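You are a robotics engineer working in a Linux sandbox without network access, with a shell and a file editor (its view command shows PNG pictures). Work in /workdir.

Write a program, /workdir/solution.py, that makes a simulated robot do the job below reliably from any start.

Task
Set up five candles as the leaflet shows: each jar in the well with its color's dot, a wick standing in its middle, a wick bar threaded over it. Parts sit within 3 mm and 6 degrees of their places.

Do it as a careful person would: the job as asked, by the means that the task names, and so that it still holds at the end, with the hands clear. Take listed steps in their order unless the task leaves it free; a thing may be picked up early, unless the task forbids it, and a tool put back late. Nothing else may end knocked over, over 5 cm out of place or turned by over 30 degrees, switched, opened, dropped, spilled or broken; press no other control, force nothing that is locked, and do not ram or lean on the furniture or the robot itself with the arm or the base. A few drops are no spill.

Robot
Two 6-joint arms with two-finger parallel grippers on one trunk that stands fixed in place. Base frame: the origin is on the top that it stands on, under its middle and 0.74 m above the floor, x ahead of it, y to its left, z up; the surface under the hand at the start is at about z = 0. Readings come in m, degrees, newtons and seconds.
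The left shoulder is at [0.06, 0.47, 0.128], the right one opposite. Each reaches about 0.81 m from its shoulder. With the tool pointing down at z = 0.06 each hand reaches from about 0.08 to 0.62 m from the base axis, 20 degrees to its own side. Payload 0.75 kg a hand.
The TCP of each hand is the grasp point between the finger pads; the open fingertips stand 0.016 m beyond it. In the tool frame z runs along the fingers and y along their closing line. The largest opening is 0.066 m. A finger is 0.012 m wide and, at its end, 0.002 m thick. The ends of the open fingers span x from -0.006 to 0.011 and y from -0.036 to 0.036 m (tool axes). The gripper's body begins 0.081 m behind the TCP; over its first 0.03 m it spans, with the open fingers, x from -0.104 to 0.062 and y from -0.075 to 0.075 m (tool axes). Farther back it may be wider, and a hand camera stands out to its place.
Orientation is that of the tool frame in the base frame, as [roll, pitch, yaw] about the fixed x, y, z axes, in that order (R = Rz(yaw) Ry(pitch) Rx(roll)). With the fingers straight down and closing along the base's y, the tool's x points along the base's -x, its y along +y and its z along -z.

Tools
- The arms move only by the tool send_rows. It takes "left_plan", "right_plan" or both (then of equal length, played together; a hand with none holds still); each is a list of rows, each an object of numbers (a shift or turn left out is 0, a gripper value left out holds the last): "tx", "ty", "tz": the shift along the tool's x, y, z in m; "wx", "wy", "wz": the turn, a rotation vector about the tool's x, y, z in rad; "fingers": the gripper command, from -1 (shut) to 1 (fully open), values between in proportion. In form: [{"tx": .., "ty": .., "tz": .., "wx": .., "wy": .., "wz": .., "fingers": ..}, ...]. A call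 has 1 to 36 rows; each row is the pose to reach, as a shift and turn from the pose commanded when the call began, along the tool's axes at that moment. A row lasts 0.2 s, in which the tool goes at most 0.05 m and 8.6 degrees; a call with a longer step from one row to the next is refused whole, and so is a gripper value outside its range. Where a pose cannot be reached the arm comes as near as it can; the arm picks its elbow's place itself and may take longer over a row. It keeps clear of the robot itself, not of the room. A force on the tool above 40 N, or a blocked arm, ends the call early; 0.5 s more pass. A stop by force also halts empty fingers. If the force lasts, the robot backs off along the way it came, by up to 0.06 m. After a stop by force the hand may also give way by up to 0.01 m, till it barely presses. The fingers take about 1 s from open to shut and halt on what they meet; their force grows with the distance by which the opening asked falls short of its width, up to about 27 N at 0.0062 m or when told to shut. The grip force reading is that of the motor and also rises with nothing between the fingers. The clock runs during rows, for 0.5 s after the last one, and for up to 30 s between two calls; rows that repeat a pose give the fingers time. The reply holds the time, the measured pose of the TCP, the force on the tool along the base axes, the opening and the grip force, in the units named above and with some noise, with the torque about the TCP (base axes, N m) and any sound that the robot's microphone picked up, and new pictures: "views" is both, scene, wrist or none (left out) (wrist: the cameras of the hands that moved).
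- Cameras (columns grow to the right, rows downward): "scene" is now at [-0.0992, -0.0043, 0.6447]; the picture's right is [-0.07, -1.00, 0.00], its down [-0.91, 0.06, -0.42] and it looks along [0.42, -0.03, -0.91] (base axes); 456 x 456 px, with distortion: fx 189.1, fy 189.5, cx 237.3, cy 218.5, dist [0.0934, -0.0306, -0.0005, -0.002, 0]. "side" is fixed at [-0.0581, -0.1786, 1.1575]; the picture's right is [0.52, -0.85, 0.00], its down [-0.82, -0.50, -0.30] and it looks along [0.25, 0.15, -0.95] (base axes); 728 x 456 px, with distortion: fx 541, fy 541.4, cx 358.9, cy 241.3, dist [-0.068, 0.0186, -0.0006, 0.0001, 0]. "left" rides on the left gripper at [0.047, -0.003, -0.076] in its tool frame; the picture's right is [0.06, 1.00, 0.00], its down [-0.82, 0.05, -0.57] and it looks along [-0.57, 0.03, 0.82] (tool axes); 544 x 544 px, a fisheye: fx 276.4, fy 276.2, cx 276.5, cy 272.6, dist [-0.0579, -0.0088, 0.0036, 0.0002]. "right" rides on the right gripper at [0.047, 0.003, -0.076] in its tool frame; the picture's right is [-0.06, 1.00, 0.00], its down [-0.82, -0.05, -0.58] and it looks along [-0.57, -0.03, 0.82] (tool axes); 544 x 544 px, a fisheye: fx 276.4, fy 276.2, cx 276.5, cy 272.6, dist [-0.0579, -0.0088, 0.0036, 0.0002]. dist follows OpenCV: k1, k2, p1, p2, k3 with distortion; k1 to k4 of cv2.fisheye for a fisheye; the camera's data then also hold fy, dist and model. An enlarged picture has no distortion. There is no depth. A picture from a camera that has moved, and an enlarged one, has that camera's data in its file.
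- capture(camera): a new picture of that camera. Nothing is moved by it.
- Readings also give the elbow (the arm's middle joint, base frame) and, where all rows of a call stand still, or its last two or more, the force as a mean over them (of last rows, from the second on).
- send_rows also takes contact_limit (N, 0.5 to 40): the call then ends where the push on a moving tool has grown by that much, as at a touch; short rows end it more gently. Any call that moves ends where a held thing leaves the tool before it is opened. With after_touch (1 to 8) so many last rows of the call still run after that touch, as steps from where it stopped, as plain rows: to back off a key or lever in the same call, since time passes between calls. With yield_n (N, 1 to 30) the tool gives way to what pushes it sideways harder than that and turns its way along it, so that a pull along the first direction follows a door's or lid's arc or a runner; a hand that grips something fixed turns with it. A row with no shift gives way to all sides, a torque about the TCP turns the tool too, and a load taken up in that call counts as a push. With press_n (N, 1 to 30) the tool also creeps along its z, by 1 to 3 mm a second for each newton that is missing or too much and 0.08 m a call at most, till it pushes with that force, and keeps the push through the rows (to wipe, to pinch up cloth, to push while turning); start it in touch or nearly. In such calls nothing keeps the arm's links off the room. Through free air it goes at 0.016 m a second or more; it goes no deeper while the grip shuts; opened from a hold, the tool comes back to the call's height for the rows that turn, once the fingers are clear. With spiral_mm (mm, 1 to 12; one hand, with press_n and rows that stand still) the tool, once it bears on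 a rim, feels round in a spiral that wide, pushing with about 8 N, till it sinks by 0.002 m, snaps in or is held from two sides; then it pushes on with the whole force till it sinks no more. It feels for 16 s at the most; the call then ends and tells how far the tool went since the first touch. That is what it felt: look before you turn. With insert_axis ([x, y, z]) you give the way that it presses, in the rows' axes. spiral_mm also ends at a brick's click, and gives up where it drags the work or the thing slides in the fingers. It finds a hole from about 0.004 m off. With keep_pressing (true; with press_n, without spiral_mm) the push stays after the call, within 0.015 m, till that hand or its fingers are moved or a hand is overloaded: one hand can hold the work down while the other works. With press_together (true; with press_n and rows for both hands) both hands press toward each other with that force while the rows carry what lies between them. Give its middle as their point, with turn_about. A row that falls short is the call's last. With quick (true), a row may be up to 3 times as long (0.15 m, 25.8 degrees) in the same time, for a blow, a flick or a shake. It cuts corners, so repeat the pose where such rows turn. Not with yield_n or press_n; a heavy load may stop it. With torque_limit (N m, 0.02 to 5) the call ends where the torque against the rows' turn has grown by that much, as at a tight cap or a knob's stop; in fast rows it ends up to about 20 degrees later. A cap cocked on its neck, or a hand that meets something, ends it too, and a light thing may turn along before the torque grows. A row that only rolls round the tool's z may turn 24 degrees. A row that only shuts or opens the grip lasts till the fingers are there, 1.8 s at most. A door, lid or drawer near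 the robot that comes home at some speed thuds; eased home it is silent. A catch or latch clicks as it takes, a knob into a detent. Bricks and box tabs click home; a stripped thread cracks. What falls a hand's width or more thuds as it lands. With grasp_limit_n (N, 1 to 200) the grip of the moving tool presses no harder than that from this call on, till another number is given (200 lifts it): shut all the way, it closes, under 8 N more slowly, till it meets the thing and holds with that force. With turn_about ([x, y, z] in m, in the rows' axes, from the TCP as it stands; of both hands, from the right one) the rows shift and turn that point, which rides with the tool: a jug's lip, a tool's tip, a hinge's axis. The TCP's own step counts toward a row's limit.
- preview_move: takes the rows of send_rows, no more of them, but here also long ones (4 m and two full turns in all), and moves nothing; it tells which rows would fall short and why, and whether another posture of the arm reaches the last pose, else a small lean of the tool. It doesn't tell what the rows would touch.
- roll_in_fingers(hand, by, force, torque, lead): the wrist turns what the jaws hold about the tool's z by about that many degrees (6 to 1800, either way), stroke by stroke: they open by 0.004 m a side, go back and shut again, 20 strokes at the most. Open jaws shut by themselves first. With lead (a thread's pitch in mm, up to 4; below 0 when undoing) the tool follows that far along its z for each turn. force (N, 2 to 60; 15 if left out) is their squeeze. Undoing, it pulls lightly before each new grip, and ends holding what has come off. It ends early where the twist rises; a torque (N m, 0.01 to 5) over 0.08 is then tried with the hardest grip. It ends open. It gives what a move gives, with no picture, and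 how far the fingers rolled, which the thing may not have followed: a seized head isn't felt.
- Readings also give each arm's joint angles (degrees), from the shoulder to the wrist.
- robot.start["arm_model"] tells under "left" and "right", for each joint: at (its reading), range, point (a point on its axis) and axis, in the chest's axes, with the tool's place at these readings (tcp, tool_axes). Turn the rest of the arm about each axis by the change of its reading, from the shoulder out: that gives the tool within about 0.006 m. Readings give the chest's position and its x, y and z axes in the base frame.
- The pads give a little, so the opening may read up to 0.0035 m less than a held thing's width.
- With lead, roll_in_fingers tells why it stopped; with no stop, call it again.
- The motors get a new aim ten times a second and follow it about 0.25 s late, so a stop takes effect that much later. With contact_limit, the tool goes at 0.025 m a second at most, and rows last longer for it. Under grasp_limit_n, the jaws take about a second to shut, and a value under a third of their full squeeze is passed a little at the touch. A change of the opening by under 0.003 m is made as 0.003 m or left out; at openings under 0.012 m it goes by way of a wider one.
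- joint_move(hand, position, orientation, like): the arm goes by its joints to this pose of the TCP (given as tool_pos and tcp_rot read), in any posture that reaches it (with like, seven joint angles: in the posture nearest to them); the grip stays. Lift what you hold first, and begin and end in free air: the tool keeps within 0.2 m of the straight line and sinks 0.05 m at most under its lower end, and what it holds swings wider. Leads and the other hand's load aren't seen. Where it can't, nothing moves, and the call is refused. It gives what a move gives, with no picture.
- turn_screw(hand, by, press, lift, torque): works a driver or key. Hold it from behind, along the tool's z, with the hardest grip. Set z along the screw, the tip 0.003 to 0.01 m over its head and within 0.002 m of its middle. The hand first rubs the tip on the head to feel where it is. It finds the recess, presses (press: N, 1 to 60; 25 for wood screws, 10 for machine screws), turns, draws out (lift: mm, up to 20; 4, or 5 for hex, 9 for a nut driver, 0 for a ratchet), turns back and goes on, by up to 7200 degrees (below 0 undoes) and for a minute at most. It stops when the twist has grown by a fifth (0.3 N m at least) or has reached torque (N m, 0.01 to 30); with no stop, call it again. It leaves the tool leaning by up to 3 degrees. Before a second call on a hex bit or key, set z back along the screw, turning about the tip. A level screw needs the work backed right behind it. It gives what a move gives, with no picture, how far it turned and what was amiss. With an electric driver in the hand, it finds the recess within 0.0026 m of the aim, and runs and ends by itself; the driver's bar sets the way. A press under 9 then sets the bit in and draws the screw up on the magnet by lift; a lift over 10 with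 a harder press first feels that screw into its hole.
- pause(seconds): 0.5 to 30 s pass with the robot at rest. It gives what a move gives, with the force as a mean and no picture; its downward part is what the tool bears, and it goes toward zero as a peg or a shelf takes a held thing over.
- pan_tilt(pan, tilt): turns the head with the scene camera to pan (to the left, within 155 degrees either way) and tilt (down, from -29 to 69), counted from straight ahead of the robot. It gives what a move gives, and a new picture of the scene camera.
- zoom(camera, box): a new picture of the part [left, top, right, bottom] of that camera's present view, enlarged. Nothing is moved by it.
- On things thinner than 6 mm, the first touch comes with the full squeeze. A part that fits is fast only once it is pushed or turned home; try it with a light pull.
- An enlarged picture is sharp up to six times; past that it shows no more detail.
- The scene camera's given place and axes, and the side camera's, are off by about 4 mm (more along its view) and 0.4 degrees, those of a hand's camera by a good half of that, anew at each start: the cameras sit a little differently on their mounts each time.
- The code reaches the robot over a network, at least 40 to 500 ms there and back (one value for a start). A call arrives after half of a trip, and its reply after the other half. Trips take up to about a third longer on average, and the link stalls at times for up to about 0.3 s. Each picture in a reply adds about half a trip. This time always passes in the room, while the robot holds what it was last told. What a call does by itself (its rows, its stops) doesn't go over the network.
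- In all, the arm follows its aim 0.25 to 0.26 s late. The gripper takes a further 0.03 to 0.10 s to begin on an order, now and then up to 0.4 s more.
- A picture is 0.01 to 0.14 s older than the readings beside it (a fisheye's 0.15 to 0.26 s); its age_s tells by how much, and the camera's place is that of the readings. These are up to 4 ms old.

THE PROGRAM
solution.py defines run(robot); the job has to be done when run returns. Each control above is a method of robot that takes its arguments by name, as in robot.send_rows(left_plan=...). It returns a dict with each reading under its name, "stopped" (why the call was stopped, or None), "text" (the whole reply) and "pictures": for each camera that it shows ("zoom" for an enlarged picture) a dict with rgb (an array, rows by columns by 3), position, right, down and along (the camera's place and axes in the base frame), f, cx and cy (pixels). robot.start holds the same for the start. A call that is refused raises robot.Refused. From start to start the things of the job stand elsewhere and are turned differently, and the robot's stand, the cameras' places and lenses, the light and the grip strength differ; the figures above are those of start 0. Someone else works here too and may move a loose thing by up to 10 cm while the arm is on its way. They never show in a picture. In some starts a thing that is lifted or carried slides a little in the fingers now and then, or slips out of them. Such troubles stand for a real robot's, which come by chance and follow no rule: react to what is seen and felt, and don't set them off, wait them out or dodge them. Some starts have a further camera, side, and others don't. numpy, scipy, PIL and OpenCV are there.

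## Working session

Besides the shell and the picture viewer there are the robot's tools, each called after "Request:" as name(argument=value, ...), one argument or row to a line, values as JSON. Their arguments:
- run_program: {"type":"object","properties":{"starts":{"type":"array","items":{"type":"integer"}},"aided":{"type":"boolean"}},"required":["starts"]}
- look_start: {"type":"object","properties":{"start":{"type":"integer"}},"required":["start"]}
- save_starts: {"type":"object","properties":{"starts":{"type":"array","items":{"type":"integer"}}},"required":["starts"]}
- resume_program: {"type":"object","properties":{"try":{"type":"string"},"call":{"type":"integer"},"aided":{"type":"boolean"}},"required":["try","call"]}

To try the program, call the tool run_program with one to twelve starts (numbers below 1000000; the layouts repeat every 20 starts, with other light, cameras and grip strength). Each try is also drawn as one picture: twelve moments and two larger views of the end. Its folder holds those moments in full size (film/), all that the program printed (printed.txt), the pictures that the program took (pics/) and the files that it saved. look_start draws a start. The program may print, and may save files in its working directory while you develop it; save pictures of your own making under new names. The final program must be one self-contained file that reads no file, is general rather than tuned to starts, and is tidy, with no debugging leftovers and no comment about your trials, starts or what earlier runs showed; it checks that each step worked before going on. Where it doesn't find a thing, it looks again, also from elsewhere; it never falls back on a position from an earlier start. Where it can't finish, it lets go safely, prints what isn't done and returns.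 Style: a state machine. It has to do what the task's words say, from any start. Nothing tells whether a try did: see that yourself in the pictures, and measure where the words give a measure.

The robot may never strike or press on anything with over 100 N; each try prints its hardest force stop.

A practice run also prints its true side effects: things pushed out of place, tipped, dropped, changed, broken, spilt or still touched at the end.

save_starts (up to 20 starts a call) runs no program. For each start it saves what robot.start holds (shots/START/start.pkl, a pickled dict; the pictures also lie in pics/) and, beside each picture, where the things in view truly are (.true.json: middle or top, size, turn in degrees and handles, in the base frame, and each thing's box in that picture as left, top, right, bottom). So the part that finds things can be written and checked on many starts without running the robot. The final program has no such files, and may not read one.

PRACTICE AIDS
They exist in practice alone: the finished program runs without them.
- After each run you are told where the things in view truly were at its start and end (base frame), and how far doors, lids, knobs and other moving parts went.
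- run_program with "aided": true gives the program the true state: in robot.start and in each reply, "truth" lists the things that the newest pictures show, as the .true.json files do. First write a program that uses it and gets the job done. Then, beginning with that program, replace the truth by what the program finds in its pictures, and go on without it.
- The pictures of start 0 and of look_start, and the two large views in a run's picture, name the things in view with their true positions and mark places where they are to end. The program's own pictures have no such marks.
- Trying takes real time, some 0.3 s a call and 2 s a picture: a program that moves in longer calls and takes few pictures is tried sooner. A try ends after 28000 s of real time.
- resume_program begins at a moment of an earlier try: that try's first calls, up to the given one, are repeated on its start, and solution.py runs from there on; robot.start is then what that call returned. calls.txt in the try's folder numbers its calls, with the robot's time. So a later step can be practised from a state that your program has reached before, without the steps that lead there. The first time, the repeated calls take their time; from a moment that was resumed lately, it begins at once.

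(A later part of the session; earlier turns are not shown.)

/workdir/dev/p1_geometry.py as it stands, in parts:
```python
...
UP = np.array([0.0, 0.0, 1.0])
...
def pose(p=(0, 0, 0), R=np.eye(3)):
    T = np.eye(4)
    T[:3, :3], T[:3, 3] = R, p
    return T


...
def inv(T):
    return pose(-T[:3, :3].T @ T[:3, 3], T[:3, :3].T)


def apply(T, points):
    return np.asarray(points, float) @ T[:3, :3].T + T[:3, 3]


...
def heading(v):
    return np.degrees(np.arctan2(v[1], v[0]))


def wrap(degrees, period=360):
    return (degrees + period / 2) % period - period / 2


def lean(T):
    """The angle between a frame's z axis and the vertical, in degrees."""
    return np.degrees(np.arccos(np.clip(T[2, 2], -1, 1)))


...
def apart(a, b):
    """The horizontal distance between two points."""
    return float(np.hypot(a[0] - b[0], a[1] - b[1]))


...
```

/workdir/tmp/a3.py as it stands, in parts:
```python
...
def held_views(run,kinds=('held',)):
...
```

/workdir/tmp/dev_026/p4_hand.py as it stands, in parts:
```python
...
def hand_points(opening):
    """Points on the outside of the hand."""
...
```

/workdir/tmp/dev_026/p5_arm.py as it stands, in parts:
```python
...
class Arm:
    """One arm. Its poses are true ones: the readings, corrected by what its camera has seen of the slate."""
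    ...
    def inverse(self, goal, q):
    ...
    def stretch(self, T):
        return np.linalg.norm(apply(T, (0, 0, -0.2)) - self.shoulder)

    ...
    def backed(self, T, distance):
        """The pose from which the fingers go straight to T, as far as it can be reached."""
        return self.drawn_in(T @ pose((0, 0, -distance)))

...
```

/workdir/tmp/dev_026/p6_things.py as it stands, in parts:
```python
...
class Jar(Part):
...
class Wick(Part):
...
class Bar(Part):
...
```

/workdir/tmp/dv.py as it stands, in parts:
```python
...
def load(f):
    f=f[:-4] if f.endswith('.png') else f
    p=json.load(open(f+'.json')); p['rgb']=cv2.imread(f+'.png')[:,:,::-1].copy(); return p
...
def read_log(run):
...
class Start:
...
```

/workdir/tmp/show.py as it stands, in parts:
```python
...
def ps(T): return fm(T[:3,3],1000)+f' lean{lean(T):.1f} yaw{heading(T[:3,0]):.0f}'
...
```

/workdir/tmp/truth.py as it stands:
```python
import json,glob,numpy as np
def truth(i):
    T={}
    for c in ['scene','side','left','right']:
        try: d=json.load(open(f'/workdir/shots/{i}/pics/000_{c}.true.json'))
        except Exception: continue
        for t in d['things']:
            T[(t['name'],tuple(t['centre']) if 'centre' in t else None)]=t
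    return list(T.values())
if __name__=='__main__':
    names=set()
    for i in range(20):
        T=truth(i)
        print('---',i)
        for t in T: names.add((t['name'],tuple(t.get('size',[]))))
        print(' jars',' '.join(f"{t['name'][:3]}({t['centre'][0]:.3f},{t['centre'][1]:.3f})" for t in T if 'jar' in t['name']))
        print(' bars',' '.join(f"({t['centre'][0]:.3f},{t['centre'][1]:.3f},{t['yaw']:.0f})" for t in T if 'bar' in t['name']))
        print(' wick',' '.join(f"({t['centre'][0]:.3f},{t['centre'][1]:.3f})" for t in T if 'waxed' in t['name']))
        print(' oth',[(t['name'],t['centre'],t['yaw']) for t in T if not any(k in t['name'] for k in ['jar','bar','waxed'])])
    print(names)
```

```bash
cd /workdir/tmp; ls; for f in show.py res.py tr.py dv.py a3.py; do echo "## $f"; cat $f; done; ls ../runs | tail -15; ls ../runs/026_start36 | head
```

```text
a.png
a1.py
a10.py
a11.py
a12.py
a13.py
a14.py
a15.py
a16.py
a17.py
a18.py
a19.py
a2.py
a20.py
a21.py
a22.py
a23.py
a24.py
a25.py
a26.py
a27.py
a28.py
a29.py
a3.py
a30.py
a31.py
a4.py
a5.py
a6.py
a7.py
a8.py
a9.py
acc.pkl
b.png
dev_023
dev_026
ds.py
dv.py
jl.py
m1.py
m10.py
m11.py
m2.py
m3.py
m4.py
m5.py
m6.py
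m7.py
m8.py
m9.py
mont.py
p1.txt
p2.txt
plan.py
plan2.py
plot.py
pnp.pkl
res.py
s1.py
s2.py
s3.py
s4.py
sc0.png
sc1.png
sc2.png
sc3.png
show.py
t1.py
t10.py
t11.py
t12.py
t13.py
t14.py
t15.py
t2.py
t3.py
t4.py
t5.py
t6.py
t7.py
t8.py
t9.py
tr.py
truth.py
util.py
## show.py
from dv import *
def fm(a,k=1,d=1): return '['+' '.join(f'{x*k:.{d}f}' for x in np.ravel(a))+']'
def tw(x): return fm(x[:3],1000)+fm(np.degrees(x[3:]))
def ps(T): return fm(T[:3,3],1000)+f' lean{lean(T):.1f} yaw{heading(T[:3,0]):.0f}'
def lines(run):
    log=read_log(run); out=[]; c=0; f=''
    for i,(n,k,r) in enumerate(log[1:],1):
        if n!='note':
            c+=1
            if isinstance(r,dict):
                for p in r['pictures'].values(): f=(p['file'] or '').split('/')[-1][:3]
                if r.get('stopped'): out.append((c,'STOP',r['stopped']))
            else: out.append((c,'REFUSED',r))
            continue
        t=r[0]
        if t=='state': s=str(r[1:])
        elif t=='settle': s=f'{r[1]} {tw(r[2])}'
        elif t=='slate': s=f'p{f} q{r[2]:.2f} n{r[3]} {tw(r[4])}'
        elif t in('near','held'): s=f'p{f} q{r[1]:.2f} {tw(way(r[3],r[2]))} lean{lean(r[2]):.1f}'+(f' open{r[4]*1000:.1f}' if len(r)>4 else '')
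        elif t=='find': s=f'p{f} '+' '.join(f'q{q:.2f} {tw(way(r[2],T))}' for q,T in r[1])
        elif t=='align': s=tw(r[1])
        elif t=='down': s=f'{r[1]*1000:.1f} {tw(r[2])} lag{fm(np.degrees(r[3]),1,2)}'
        elif t=='check': s=f'p{f} q{r[1]:.2f} {tw(r[2])}'
        elif t=='plan': s=f'{r[1]} {r[2]} cost{r[3]:.1f} tilt{180-lean(r[4]):.0f} at{fm(r[4][:3,3],1000,0)} goal{fm(r[5][:3,3],1000,0)}'
        elif t=='lose': s=f'p{f} {r[1]} {ps(r[2])} -> '+' '.join(n+ps(T) for n,T in r[3])+f' missing{r[4]}'
        elif t=='gripped': s=f'{r[1]*1000:.1f}'
        elif t in('view','survey','sent'): continue
        else: s=f'p{f} '+' '.join(ps(x) if getattr(x,'shape',0)==(4,4) else tw(x) if getattr(x,'shape',0)==(6,) else fm(x,1000) if isinstance(x,np.ndarray) else f'{x:.4g}' if isinstance(x,(float,np.floating)) else str(x) for x in r[1:])
        out.append((c,t,s))
    return out
if __name__=='__main__':
    a=sys.argv; lo,hi=(int(a[2]),int(a[3])) if len(a)>3 else (0,1e9); only=a[4].split(',') if len(a)>4 else None
    for c,t,s in lines(a[1]):
        if lo<=c<=hi and (only is None or t in only or t.isupper()): print(c,t,s)
## res.py
"""Judges the end of aided runs by the last true places, and sums up the troubles."""
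from show import *
for run in sorted(sum([glob.glob(f'/workdir/runs/{a}*') for a in sys.argv[1:]],[])):
    name=run.split('/')[-1]; L=lines(name); st=[(c,eval(s)) for c,t,s in L if t=='state']
    n=Counter(s[0] for c,s in st)
    ev=[f'{c}:{s.split("[")[0][5:].strip()}' for c,t,s in L if t=='lose']
    print(name,f"calls{L[-1][0]} jar{n['insert_jar']} wick{n['insert_wick']} thread{n['thread_bar']} seat{n['seat_bar']} put{n['put_down']} surv{n['survey']} rev{n['review']} lost",ev)
## tr.py
from show import *
run,lo,hi,name=sys.argv[1],int(sys.argv[2]),int(sys.argv[3]),sys.argv[4]
log=read_log(run); c=0; last=None
for n,k,r in log[1:]:
    if n=='note':
        if lo<=c<=hi and r[0]=='state': print(c,r[1:])
        continue
    c+=1
    if lo<=c<=hi and isinstance(r,dict):
        s='left' if 'left_plan' in k else 'right'
        if n=='send_rows' and len(sys.argv)>5: print('  ',c,len(k[s+'_plan']),r['t'],r[s+'_tool_pos'],r[s+'_force'],r[s+'_opening'],(r['stopped'] or '')[:70])
        if r['pictures']:
            x=[(t['centre'],t.get('tilt'),t.get('yaw')) for t in r.get('truth') or [] if name in t['name']]
            if x!=last: print('     ',c,[p['file'][-14:] for p in r['pictures'].values()],x)
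            last=x
## dv.py
import sys,json,glob,pickle,time
src=''.join(open(f).read() for f in sorted(glob.glob('/workdir/dev/p[1-9]_*.py')))
exec(compile(src,'prog','exec'))
from mont import mont
from truth import truth
np.set_printoptions(precision=2,suppress=True,linewidth=200)
def load(f):
    f=f[:-4] if f.endswith('.png') else f
    p=json.load(open(f+'.json')); p['rgb']=cv2.imread(f+'.png')[:,:,::-1].copy(); return p
def bgr(v): return np.clip(v.rgb[:,:,::-1],0,255).astype(np.uint8).copy()
def draw(v,T,outline,im=None,k=1,col=None):
    if im is None: im=cv2.resize(bgr(v),None,fx=k,fy=k,interpolation=cv2.INTER_CUBIC)
    uv,n,_=linearise(v,T,outline); off,w,seen=nearest_edges(v,uv,n,2)
    for p,o,ww,s in zip(uv,off,w,seen):
        if np.abs(p).max()<3000: cv2.circle(im,tuple(int(((a+.5)*k-.5)*8) for a in p),7,col or ((255,0,255) if not s else (0,255,255) if ww>0 and abs(o)<1 else (0,0,255)),-1,shift=3)
    return im
def crop(im,v,P,half,k=1):
    c=(v.pixels(P)*k).astype(int); im=cv2.copyMakeBorder(im,half,half,half,half,0); c=np.clip(c,0,im.shape[0]-2*half)
    return im[c[1]:c[1]+2*half,c[0]:c[0]+2*half]
def read_log(run):
    run=sorted(glob.glob(f'/workdir/runs/{run}*'),key=len)[0]
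    log=pickle.load(open(run+'/log.pkl','rb')); files=[f for f in sorted(glob.glob(run+'/pics/*.png'),key=lambda f:int(f.split('/')[-1].split('_')[0])) if '/000_' not in f]
    for n,k,r in log[1:]:
        if isinstance(r,dict):
            for c,p in r['pictures'].items():
                f=files.pop(0) if files else None; p['file']=f
                assert f is None or f.endswith(c+'.png'),(f,c)
    return log
def pic(p): return p if 'rgb' in p else {**p,'rgb':cv2.imread(p['file'])[:,:,::-1].copy()}
class Start:
    def __init__(s,log): s.start=log[0][2]
    def capture(s,camera): return s.start
## a3.py
from show import *
def held_views(run,kinds=('held',)):
    log=read_log(run); c=0; out=[]; tr=None
    for n,k,r in log[1:]:
        if n=='note':
            if r[0]=='state': name=r[2]; side=r[3]; st=r[1]
            if r[0]=='view': VT,mount,op=r[1:4]
            if r[0] in kinds: out.append(dict(call=c,name=name,side=side,state=st,p=p,VT=VT,mount=mount,opening=op,note=r,truth=tr))
            continue
        c+=1
        if isinstance(r,dict) and r['pictures']: p=list(r['pictures'].values())[0]; tr=r.get('truth')
    return out
def mkview(h):
    v=View(pic(h['p'])); v.T=h['VT']; return v
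if __name__=='__main__':
    ims=[]
    for h in held_views(sys.argv[1]):
        if h['call'] in map(int,sys.argv[2:]):
            v=mkview(h); o={'wick':wick_outline,'bar':bar_outline}.get(h['name'],jar_outline)
            im=draw(v.tinted() if o is jar_outline else v,h['note'][2],o,im=cv2.resize(bgr(v),None,fx=2,fy=2,interpolation=cv2.INTER_CUBIC),k=2)
            ims.append(im[150:790,230:870])
    mont(ims,'a.png',2,640)
024_start32
024_start33
025_start30
026_start31
026_start32
026_start33
026_start34
026_start35
026_start36
026_start37
026_start38
026_start39
026_start40
026_start43
026_start44
calls.txt
film
film.png
log.pkl
pics
printed.txt
solution.py
```

```bash
cd /workdir/tmp; for f in a15.py a21.py a22.py a23.py; do echo "## $f"; cat $f; done
```

```text
## a15.py
from a3 import *
rows=[]
for run in sorted(sum([glob.glob(f'/workdir/runs/{a}*') for a in sys.argv[1:]],[])):
    name=run.split('/')[-1]; log=read_log(name)
    slate=[r[1] for n,k,r in log if n=='note' and r[0]=='survey'][0]
    ts=[t for n,k,r in log if isinstance(r,dict) for t in (r.get('truth') or []) if 'slate' in t['name']][0]
    off=np.array(ts['centre'])+(0.006,0,-0.009)-slate[:3,3]
    c=0; cur=None
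    for n,k,r in log[1:]:
        if n!='note':
            c+=1
            if isinstance(r,dict) and r['pictures']: tr=r.get('truth')
            continue
        if r[0]=='state':
            if cur and 'd1' in cur: cur['ok']=r[1]=='release'; rows.append(cur)
            cur=dict(run=name[-2:],call=c,name=r[2],side=r[3],well=r[4]) if r[1]=='insert_jar' else None
        elif cur is not None:
            if r[0]=='view': VT,mount=r[1:3]
            if r[0]=='held' and 'd0' not in cur:
                t=[t for t in tr if t['name'].startswith(cur['name'].split()[0])]
                sh=np.array([0.06,0.47*(1 if cur['side']=='left' else -1),0]); e=unit((r[2][:3,3]-sh)*(1,1,0)); cur['B']=np.array([e,np.cross(UP,e),UP]); cur['r']=apart(r[2][:3,3],sh)
                cur['bias']=cur['B']@(apply(r[2],0.031*UP)+off-t[0]['centre']) if t else np.full(3,np.nan)
                tool=VT@inv(mount); cur['tilt']=180-lean(tool); cur['yaw']=wrap(heading(-tool[:3,0])-heading(e))
                cur['pos']=cur['B']@(r[2][:3,3]-apply(slate,well_place(cur['well'])))
            if r[0]=='align': cur['al']=cur['B']@r[1][:3]
            if r[0]=='down': cur['d%d'%r[1]]=cur['B']@r[2][:3]; cur['l%d'%r[1]]=np.degrees(r[3]); cur['w%d'%r[1]]=cur['B']@np.degrees(r[2][3:])
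if __name__=='__main__':
  for x in rows:
    if not x['ok'] or x['w1'][1]**2>4: print(x['run'],x['call'],x['side'][0],x['well'],f"r{x['r']*1000:.0f} t{x['tilt']:.0f} y{x['yaw']:.0f}",'bias',fm(x['bias'],1000),'pos',fm(x['pos'],1000),'d0',fm(x['d0'],1000),'d1',fm(x['d1'],1000),f"w{x['w1'][1]:.1f}",x['ok'])
  for ok in (True,False):
    X=[x for x in rows if x['ok']==ok]; print(ok,len(X))
    for k in ('bias','pos','al','d0','d1'): A=np.array([x[k] for x in X])*1000; print('  ',k,np.nanmean(A,0),np.nanstd(A,0))
## a21.py
from a3 import *
rows=[]
for run in sorted(sum([glob.glob(f'/workdir/runs/{a}*') for a in sys.argv[1:]],[])):
    name=run.split('/')[-1]; log=read_log(name)
    slate=[r[1] for n,k,r in log if n=='note' and r[0]=='survey'][0]
    ts=[t for n,k,r in log if isinstance(r,dict) for t in (r.get('truth') or []) if 'slate' in t['name']][0]
    off=np.array(ts['centre'])+(0.006,0,-0.009)-slate[:3,3]
    c=0; cur=None
    for n,k,r in log[1:]:
        if n!='note':
            c+=1
            if isinstance(r,dict) and r['pictures']: tr=r.get('truth')
            continue
        if r[0]=='state':
            if cur and 'foot' in cur: cur['ok']=r[1]=='release'; rows.append(cur)
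            cur=dict(run=name[-2:],call=c,name=r[2],side=r[3],well=r[4]) if r[1]=='insert_wick' else None
        elif cur is not None:
            if r[0]=='view': VT,mount=r[1:3]
            if r[0]=='held':
                sh=np.array([0.06,0.47*(1 if cur['side']=='left' else -1),0]); e=unit((r[2][:3,3]-sh)*(1,1,0)); cur['B']=np.array([e,np.cross(UP,e),UP]); cur['r']=apart(r[2][:3,3],sh)
                mid=apply(r[2],0.045*UP)+off
                t=sorted([t for t in tr if 'waxed' in t['name']],key=lambda t:np.linalg.norm(mid-t['centre']))
                cur['bias0']=cur.get('bias'); cur['pos0']=cur.get('pos')
                cur['bias']=cur['B']@(mid-t[0]['centre']) if t and np.linalg.norm(mid-t[0]['centre'])<0.02 else np.full(3,np.nan)
                cur['tt']=t[0].get('tilt') if t else None; cur['lean']=cur['B']@r[2][:3,2]*57.3; cur['q']=r[1]
                tool=VT@inv(mount); cur['tilt']=180-lean(tool); cur['yaw']=wrap(heading(-tool[:3,0])-heading(e))
                cur['pos']=cur['B']@(r[2][:3,3]-apply(slate,well_place(cur['well'])*(1,1,0)+Wick.seat*UP))
            if r[0]=='foot': cur['foot']=cur['B']@r[1]
if __name__=='__main__':
  for x in rows:
    if not x['ok']: print(x['run'],x['call'],x['side'][0],x['well'],f"r{x['r']*1000:.0f} t{x['tilt']:.0f} y{x['yaw']:.0f} q{x['q']:.2f}",'pre',fm(x['pos0'],1000),'pos',fm(x['pos'],1000),'bias',fm(x['bias'],1000),'foot',fm(x['foot'][:2],1000),'lean',fm(x['lean'][:2]),x['tt'])
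  for ok in (True,False):
    X=[x for x in rows if x['ok']==ok]; print(ok,len(X))
    for k in ('bias0','pos0','bias','pos','foot'): A=np.array([x[k] for x in X])*1000; print('  ',k,np.nanmean(A,0),np.nanstd(A,0))
## a22.py
import sys
runs=sys.argv[1:]
sys.argv=['x']+runs; import a21
sys.argv=['x','insert_wick']+runs; import a17
from show import *
print(len(a21.rows),len(a17.rows))
R=[]
for x,y in zip(a21.rows,a17.rows):
    if np.isnan(x['bias'][0]) or abs(x['pos0'][0])>0.004: continue
    zt=(x['pos'][2]-x['bias'][2])*1000; z0=(x['pos0'][2]-x['bias0'][2])*1000
    dr=(x['foot'][0]-x['pos0'][0])*1000; arc=-(z0-zt)*0.112/x['r']
    R.append((zt>1,dr-arc,x,y,zt,z0))
for on in (False,True):
    X=[r for r in R if r[0]==on]; e=np.array([r[1] for r in X]); print('ledge' if on else 'in',len(X),e.mean(),e.std())
    F=np.array([np.r_[r[3]['dq'][[2,4]],r[3]['l0'][[1,2,4]],r[3]['da'][2],r[3]['pq'][[1,2,4]]] for r in X]); print('  dq2 dq4 l1 l2 l4 da2 pq1 pq2 pq4\n  mean',F.mean(0),'\n  sd',F.std(0),'\n  corr',np.array([np.corrcoef(F[:,k],e)[0,1] for k in range(F.shape[1])]))
for r in [r for r in R if r[0]][:22]:
    _,e,x,y,zt,z0=r; print(x['run'],x['call'],f"r{x['r']*1000:.0f} z0 {z0:.1f} pre{x['pos0'][0]*1000:.1f} foot{fm(x['foot'][:2],1000)} e{e:.1f}",'dq',fm(y['dq'][[1,2,4]],1,2),'lag0',fm(y['l0'][[1,2,4]],1,2),'lag1',fm(y['l1'][[1,2,4]],1,2),'prev',fm(y['pq'][[1,2,4]],1,2))
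## a23.py
import sys
runs=sys.argv[1:]
sys.argv=['x']+runs; import a21
sys.argv=['x','insert_wick']+runs; import a17
from a3 import *
P=[(x,y) for x,y in zip(a21.rows,a17.rows) if not np.isnan(x['bias'][0]) and abs(x['pos0'][0])<0.004]
L=np.array([y['l0'] for x,y in P]); D=np.array([y['dq'] for x,y in P]); L1=np.array([y['l1'] for x,y in P])
for j in (0,2,3,4,5): print(j,'lag0',L[:,j].mean().round(2),L[:,j].std().round(2),'dq~lag',np.polyfit(L[:,j],D[:,j],1),'lag1',L1[:,j].mean().round(2),L1[:,j].std().round(2))
e=np.array([(x['pos'][1]-x['pos0'][1])*1000 for x,y in P]); A=np.c_[L[:,0],L[:,3],np.ones(len(L))]; c=np.linalg.lstsq(A,e,rcond=None)[0]; print('tang',e.std(),c,(e-A@c).std())
e=np.array([(x['foot'][0]-x['pos0'][0]+((x['pos0'][2]-x['bias0'][2])-(x['pos'][2]-x['bias'][2]))*0.112/x['r'])*1000 for x,y in P]); A=np.c_[L[:,4],L[:,2],np.array([y['da'][2] for x,y in P]),np.ones(len(L))]; c=np.linalg.lstsq(A,e,rcond=None)[0]; print('rad',e.std(),c,(e-A@c).std())
out={}
for run in sorted(sum([glob.glob(f'/workdir/runs/{a}*') for a in runs],[])):
    name=run.split('/')[-1]; log=read_log(name)
    slate=[r[1] for n,k,r in log if n=='note' and r[0]=='survey'][0]
    ts=[t for n,k,r in log if isinstance(r,dict) for t in (r.get('truth') or []) if 'slate' in t['name']][0]
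    off=np.array(ts['centre'])+(0.006,0,-0.009)-slate[:3,3]; st=None
    for n,k,r in log[1:]:
        if n!='note':
            if isinstance(r,dict) and r['pictures']: tr=r.get('truth')
            continue
        if r[0]=='state': st=r
        if r[0]=='view': VT=r[1]
        if r[0]=='check' and r[1]>0.6:
            kind={'wick':Wick,'bar':Bar}.get(st[2],Jar); seat=slate@pose((0,well_place(st[4])[1],kind.seat))
            mid=seat[:3,3]+r[2][:3]+turn(r[2][3:])@UP*kind.height/2+off
            t=min(tr,key=lambda t:np.linalg.norm(mid-t['centre'])); e=unit((seat[:3,3]-VT[:3,3])*(1,1,0))
            if np.linalg.norm(mid-t['centre'])<0.006: out.setdefault(kind.__name__,[]).append(np.array([e,np.cross(UP,e),UP])@(mid-t['centre'])*1000)
for k,v in out.items(): print(k,len(v),np.mean(v,0),np.std(v,0))
```

```bash
cd /workdir/tmp; cat > b1.py <<'EOF'
from a3 import *
R={}
Q={}
for run in sorted(glob.glob('/workdir/runs/026*')):
    name=run.split('/')[-1]
    for h in held_views(name,('held','tip','near','check')):
        n=h['note']; kind=h['name'].split()[-1]
        Q.setdefault((n[0],kind),[]).append(n[1])
        if n[0]=='held':
            part={'jar':Jar('red'),'wick':Wick(),'bar':Bar()}[kind]
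            held=inv(h['VT']@inv(h['mount']))@n[2]
            R.setdefault(kind,[]).append((apply(held,part.grip_height*UP)[1]*1000,np.degrees(held[1,2]),n[1],int(name[-2:]),h['call']))
for k,v in R.items():
    v=np.array(v); print(k,len(v),'y',np.percentile(v[:,0],[0,1,10,50,90,99,100]),'roll',np.percentile(v[:,1],[0,1,10,50,90,99,100]))
    print(v[(np.abs(v[:,1])>3)|(np.abs(v[:,0])>1.5)][:14])
for k,v in Q.items(): print(k,len(v),np.percentile(v,[0,1,5,25,50,90]))
log=read_log('026_start31'); print([list(r.keys()) for n,k,r in log if n=='capture'][:1])
EOF
python3 b1.py
```

```text
jar 436 y [-0.53 -0.42 -0.24  0.06  0.31  0.45  0.74] roll [-0.96 -0.9  -0.37  0.    0.32  0.66  1.67]
[]
wick 664 y [-0.68 -0.57 -0.21  0.15  0.4   0.53  0.57] roll [-0.55 -0.5  -0.14  0.17  0.45  0.67  0.83]
[]
bar 400 y [-0.65 -0.56 -0.24  0.01  0.34  0.62  0.7 ] roll [-0.8  -0.58 -0.33  0.03  0.57  0.86  1.02]
[]
('near', 'jar') 177 [0.   0.23 0.6  0.86 0.91 0.97]
('held', 'jar') 436 [0.51 0.64 0.69 0.77 0.85 0.93]
('check', 'jar') 61 [0.34 0.47 0.62 0.88 0.93 0.96]
('near', 'wick') 148 [0.5  0.86 0.89 0.94 0.95 1.  ]
('held', 'wick') 664 [0.59 0.64 0.73 0.8  0.83 0.88]
('check', 'wick') 63 [0.24 0.52 0.81 0.92 0.95 0.98]
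('near', 'bar') 177 [0.52 0.87 0.92 0.97 1.   1.  ]
('held', 'bar') 400 [0.84 0.88 0.91 0.93 0.96 0.99]
('tip', 'bar') 73 [0.45 0.49 0.75 0.95 0.98 1.  ]
('check', 'bar') 67 [0.88 0.88 0.91 0.93 0.95 0.97]
[['stopped', 'text', 'taken', 'truth', 'pictures']]
```

```bash
cd /workdir/tmp; cat > b2.py <<'EOF'
from show import *
for name in ('026_start33','026_start37','026_start40'):
    log=read_log(name); arms={s:Arm(Start(log),s) for s in ('left','right')}
    print(np.degrees(arms['left'].limits).T)
    st=None
    for n,k,r in log[1:]:
        if n!='note': continue
        if r[0]=='plan': plan=r
        if r[0]=='sent': q=r[3]
        if r[0]=='state':
            if r[1]=='recover' and st[1]=='take':
                a=arms[plan[2]]; T=plan[4]; print(name,plan[1:4],ps(T),'stretch',a.stretch(T),a.stretch(a.backed(T,0.04)),'q now',np.degrees(q),'q grasp',np.degrees(a.inverse(T,q)))
            st=r
EOF
python3 b2.py
```

```text
[[-175. -104.    2. -175. -105. -175.]
 [ 175.   70.  178.  175.  126.  175.]]
026_start33 ('red jar', 'right', np.float64(5.566858858678254)) [167.8 -376.1 51.8] lean180.0 yaw-165 stretch 0.18902803222067702 0.21732286726853006 q now [ 42.13 -35.22 151.68   1.92  61.68  29.39] q grasp [ 41.04 -32.19 154.91   0.03  57.31  25.99]
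[[-175. -104.    2. -175. -105. -175.]
 [ 175.   70.  178.  175.  126.  175.]]
026_start37 ('yellow jar', 'right', np.float64(3.8267068014359573)) [198.2 -440.7 51.8] lean180.0 yaw165 stretch 0.1881240036884911 0.21656876709200715 q now [  8.74 -35.17 151.97   4.78  63.1   27.5 ] q grasp [ 12.01 -32.56 155.08   0.02  57.53  26.95]
026_start37 ('yellow jar', 'right', np.float64(6.715700243902221)) [197.3 -439.1 52.7] lean180.0 yaw-135 stretch 0.18835858668548175 0.2169424752577722 q now [  9.94 -34.85 152.53   4.6   62.05 -30.92] q grasp [ 12.76 -32.86 155.03  -0.03  57.86 -32.29]
[[-175. -104.    2. -175. -105. -175.]
 [ 175.   70.  178.  175.  126.  175.]]
026_start40 ('green jar', 'left', np.float64(2.4773996630738053)) [165.2 366.8 50.7] lean180.0 yaw165 stretch 0.1917820824963973 0.21952055287510625 q now [ 46.4  -36.08 150.6    1.07  64.57  31.6 ] q grasp [ 44.4  -30.8  154.35   0.02  56.49  29.34]
```

```bash
cd /workdir/tmp; cat > b3.py <<'EOF'
from show import *
import re
mx=[]
for run in sorted(glob.glob('/workdir/runs/02[3-6]*')):
    name=run.split('/')[-1]
    try: log=read_log(name)
    except Exception as e: continue
    c=0
    for n,k,r in log[1:]:
        if n=='note': continue
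        c+=1
        if isinstance(r,dict) and n=='send_rows':
            s='left' if 'left_plan' in k else 'right'
            far='as far as the arm can' in r['text']
            mx.append((r[s+'_joint angles'][3],far))
            if far: print(name,c,r[s+'_joint angles'],[l for l in r['text'].split('\n') if 'as far as' in l][0][:330])
mx=np.array(mx); print(np.sort(mx[mx[:,1]==0,0])[-30:])
EOF
python3 b3.py; cat ../runs/026_start39/printed.txt | head -20
```

```text
026_start33 45 [42.1, -35.3, 0.0, 151.7, 2.0, 61.7, 29.3] right hand out of reach, approached as far as the arm can: row 4 (row 4: the arm would meet the robot's body; short by 0.008 m and 0.0 degrees)
026_start37 92 [8.8, -35.3, 0.0, 152.0, 4.7, 63.1, 27.6] right hand out of reach, approached as far as the arm can: row 4 (row 4: the arm would meet the robot's body; short by 0.005 m and 0.0 degrees)
026_start37 104 [9.8, -34.9, 0.0, 152.6, 4.6, 62.1, -31.0] right hand out of reach, approached as far as the arm can: row 5 (row 5: the arm would meet the robot's body; short by 0.009 m and 0.0 degrees)
026_start40 125 [46.4, -36.0, 0.0, 150.6, 1.1, 64.6, 31.6] left hand out of reach, approached as far as the arm can: row 3 (row 3: the arm would meet the robot's body; short by 0.006 m and 0.0 degrees)
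[153.8 153.8 153.8 153.8 153.8 153.8 154.3 154.3 154.8 155.  155.3 155.6 155.7 155.9 155.9 155.9 156.  157.2 157.3 157.3 157.8 158.1 158.1 159.6 159.6 159.6 159.6 159.7 159.7 159.7]
insert_jar: out of reach
check: the bar is not in its place
check: the bar is not in its place
Not done, counted from the left: wick 1, bar 1
```

```bash
cd /workdir/tmp; cat > b4.py <<'EOF'
from show import *
rows=[]
for run in sorted(glob.glob('/workdir/runs/02[0-6]*')):
    name=run.split('/')[-1]
    try: log=pickle.load(open(run+'/log.pkl','rb'))
    except Exception as e: continue
    c=0
    for n,k,r in log[1:]:
        if n=='note': continue
        c+=1
        if isinstance(r,dict) and n=='send_rows':
            s='left' if 'left_plan' in k else 'right'
            far="robot's body" in r['text']
            T=pose(r[s+'_tool_pos'],Rotation.from_euler('xyz',r[s+'_tcp_rot'],degrees=True).as_matrix()); sh=np.array([0.06,0.47*(1 if s=='left' else -1),0.128])
            if apart(T[:3,3],sh)<0.175 and T[2,3]<0.1 or far:
                rows.append((apart(T[:3,3],sh)*1000,T[2,3]*1000,180-lean(T),wrap(heading(-T[:3,0])-heading(T[:3,3]-sh)),apart(apply(T,(0,0,-.1)),sh)*1000,min(apart(p,sh) for p in apply(T,hand_points(.066)))*1000,far,int(name[:3]),int(name.split('start')[1]),c))
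rows=np.array(rows); rows=rows[np.argsort(rows[:,4])]
np.set_printoptions(precision=0); print(rows[:45]); print(rows[rows[:,6]==1])
EOF
python3 b4.py; python3 show.py 026_start33 30 70 plan;  python3 show.py 026_start37 80 130 plan; python3 show.py 026_start40 110 150 plan
```

```text
[[151.  92.  10.  25. 134.  65.   0.  23.  28.  39.]
 [152.  92.  11.  23. 136.  68.   0.  26.  39.  42.]
 [157.  52.  11.  24. 140.  71.   0.  23.  28.  42.]
 [157.  72.  10.  24. 140.  71.   0.  23.  28.  43.]
 [157.  53.  11.  24. 140.  71.   0.  23.  28.  41.]
 [158.  71.  11.  22. 142.  74.   0.  26.  39.  46.]
 [158.  53.  11.  23. 143.  75.   0.  26.  39.  45.]
 [143.  93.   4.  23. 143.  82.   0.  26.  37. 102.]
 [159.  54.  11.  23. 143.  75.   0.  26.  39.  44.]
 [145.  70.   4.  23. 143.  83.   1.  26.  37. 104.]
 [145.  73.   4. -35. 144.  87.   1.  26.  37.  92.]
 [144.  94.   5. -35. 144.  87.   0.  26.  37.  90.]
 [147.  95.   2. -26. 145.  85.   0.  20.   0. 115.]
 [147.  75.   2. -26. 145.  85.   0.  20.   0. 120.]
 [147.  55.   2. -26. 145.  85.   0.  20.   0. 118.]
 [147.  55.   2. -26. 145.  85.   0.  20.   0. 119.]
 [148.  95.   2. -26. 145.  85.   0.  20.   0. 117.]
 [147.  96.   1. -26. 146.  86.   0.  26.  40. 136.]
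 [147.  55.   1. -26. 146.  85.   0.  26.  40. 138.]
 [148.  81.   1.  33. 146.  89.   1.  26.  40. 125.]
 [148.  54.   1. -25. 146.  85.   0.  26.  40. 139.]
 [159.  93.   9.  32. 146.  78.   0.  26.  38. 115.]
 [150.  93.   3. -33. 146.  89.   0.  26.  33.  43.]
 [148.  95.   1.  33. 146.  89.   0.  26.  40. 123.]
 [148.  74.   1. -25. 146.  86.   0.  26.  40. 140.]
 [151.  74.   3. -33. 148.  90.   1.  26.  33.  45.]
 [166.  73.   9.  31. 152.  84.   0.  26.  38. 119.]
 [166.  54.   9.  31. 152.  84.   0.  26.  38. 117.]
 [166.  54.   9.  31. 152.  84.   0.  26.  38. 118.]
 [169.  95.   3.  13. 167. 104.   0.  26.  43.  83.]
 [166.  71.   1.   5. 167. 104.   0.  26.  34.  82.]
 [167.  94.   1.   4. 168. 105.   0.  26.  34.  76.]
 [166.  53.   1.   4. 168. 105.   0.  26.  34.  81.]
 [166.  53.   1.   4. 168. 105.   0.  26.  34.  80.]
 [170.  95.   3.  13. 168. 104.   0.  26.  43.  81.]
 [170.  56.   3.  13. 168. 105.   0.  26.  43.  84.]
 [170.  55.   3.  13. 168. 105.   0.  26.  43.  86.]
 [168.  94.   1.   4. 168. 106.   0.  26.  34.  74.]
 [168.  53.   1.   4. 169. 106.   0.  26.  34.  79.]
 [170.  74.   3.  13. 169. 105.   0.  26.  43.  89.]
 [171.  56.   3.  13. 169. 105.   0.  26.  43.  85.]
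 [170.  55.   2.  13. 169. 105.   0.  26.  43.  87.]
 [170.  54.   2.  13. 169. 105.   0.  26.  43.  88.]
 [169.  55.   0.   5. 169. 106.   0.  26.  34.  77.]
 [169.  55.   1.   4. 169. 106.   0.  26.  34.  78.]]
[[145.  70.   4.  23. 143.  83.   1.  26.  37. 104.]
 [145.  73.   4. -35. 144.  87.   1.  26.  37.  92.]
 [148.  81.   1.  33. 146.  89.   1.  26.  40. 125.]
 [151.  74.   3. -33. 148.  90.   1.  26.  33.  45.]]
37 plan red jar right cost5.6 tilt0 at[168 -376 52] goal[256 58 9]
53 plan red jar right cost6.8 tilt30 at[167 -376 52] goal[256 58 9]
86 plan yellow jar right cost3.8 tilt0 at[198 -441 52] goal[258 -70 9]
99 plan yellow jar right cost6.7 tilt0 at[197 -439 53] goal[258 -70 9]
111 plan green jar left cost3.1 tilt30 at[253 173 52] goal[257 -152 9]
116 plan green jar left cost2.5 tilt0 at[165 367 51] goal[216 -46 9]
133 plan green jar left cost5.9 tilt0 at[160 365 52] goal[216 -46 9]
```

```bash
cd /workdir/tmp; cat > b5.py <<'EOF'
from show import *
for run in sorted(glob.glob('/workdir/runs/02[0-6]*')):
    name=run.split('/')[-1]
    try: log=pickle.load(open(run+'/log.pkl','rb'))
    except Exception as e: continue
    c=0; st=None; out={}
    for n,k,r in log[1:]:
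        if n=='note':
            if r[0]=='state': st=r[1]
            continue
        c+=1
        if isinstance(r,dict) and r['pictures'] and st in('check','survey','choose','approach','review','scan'):
            for t in r.get('truth') or []:
                if (t.get('tilt') or 0)>4 and any(w in t['name'] for w in('jar','wick','bar')): out.setdefault((t['name'][:14],tuple(np.round(np.array(t['centre'])*1000).astype(int).tolist()),t['tilt']),[]).append(c)
    for k,v in out.items(): print(name,k,v[:3],len(v))
EOF
python3 b5.py
```

```text
022_start0 ('waxed wick', (216, -130, 61), 9) [163, 165, 191] 6
022_start0 ('waxed wick', (216, -130, 61), 8) [245, 251, 278] 5
023_start21 ('waxed wick', (253, -32, 60), 26) [605, 607, 635] 18
023_start21 ('waxed wick', (256, -100, 61), 8) [635, 637, 664] 8
023_start21 ('waxed wick', (257, -100, 61), 8) [696, 700] 2
023_start22 ('waxed wick', (259, 60, 61), 8) [432, 434, 473] 6
023_start22 ('waxed wick', (255, -185, 61), 11) [529, 531, 552] 4
023_start22 ('waxed wick', (260, 60, 61), 8) [529, 531, 552] 4
023_start22 ('waxed wick', (247, -273, 60), 29) [552, 556, 586] 9
023_start22 ('waxed wick', (255, -184, 61), 11) [586, 591, 619] 7
023_start22 ('waxed wick', (254, -191, 61), 16) [699, 704, 722] 3
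023_start22 ('waxed wick', (247, -273, 59), 29) [699, 704, 722] 3
023_start22 ('waxed wick', (254, -191, 61), 15) [745] 1
023_start22 ('waxed wick', (248, -275, 59), 29) [745] 1
023_start24 ('waxed wick', (253, -52, 60), 27) [256, 258, 278] 6
023_start24 ('waxed wick', (254, -52, 60), 27) [324, 326, 352] 4
023_start24 ('waxed wick', (250, -294, 60), 28) [324, 326, 352] 41
023_start24 ('waxed wick', (256, -48, 58), 37) [383, 385, 408] 37
023_start24 ('wick bar', (264, -278, 76), 5) [509, 515, 516] 29
023_start25 ('purple candle ', (317, -21, 28), 91) [220, 221, 222] 11
023_start25 ('purple candle ', (320, -23, 28), 90) [257, 258, 259] 26
023_start26 ('waxed wick', (247, -193, 60), 24) [567, 569, 593] 11
023_start26 ('waxed wick', (250, -191, 61), 20) [756, 761, 782] 4
023_start27 ('waxed wick', (264, 61, 61), 9) [313, 315, 339] 10
023_start27 ('waxed wick', (255, -264, 61), 9) [410, 414, 472] 11
023_start27 ('waxed wick', (264, 57, 61), 14) [472, 477] 2
023_start27 ('waxed wick', (263, 57, 61), 13) [500, 502, 526] 8
023_start29 ('waxed wick', (201, -63, 60), 25) [444, 446, 491] 10
023_start29 ('waxed wick', (198, -226, 60), 25) [521, 525, 556] 10
023_start29 ('waxed wick', (203, -61, 58), 34) [630, 632, 666] 5
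023_start29 ('waxed wick', (203, -224, 58), 34) [727] 1
026_start32 ('waxed wick', (265, -261, 61), 9) [514, 515, 519] 4
026_start32 ('waxed wick', (265, -261, 61), 8) [547, 548, 553] 19
026_start33 ('waxed wick', (262, 68, 61), 9) [340, 341, 347] 4
026_start36 ('purple candle ', (259, -317, 43), 10) [237, 238, 240] 113
026_start36 ('purple candle ', (259, -317, 43), 9) [496, 497, 499] 4
026_start36 ('waxed wick', (264, -228, 61), 8) [549, 550, 554] 36
026_start36 ('waxed wick', (274, -220, 60), 24) [733, 734, 737] 43
026_start36 ('waxed wick', (265, -219, 59), 34) [899, 900, 903] 4
026_start36 ('waxed wick', (269, -220, 60), 33) [930, 931, 934] 7
026_start43 ('waxed wick', (215, 117, 61), 8) [494, 495, 501] 4
```

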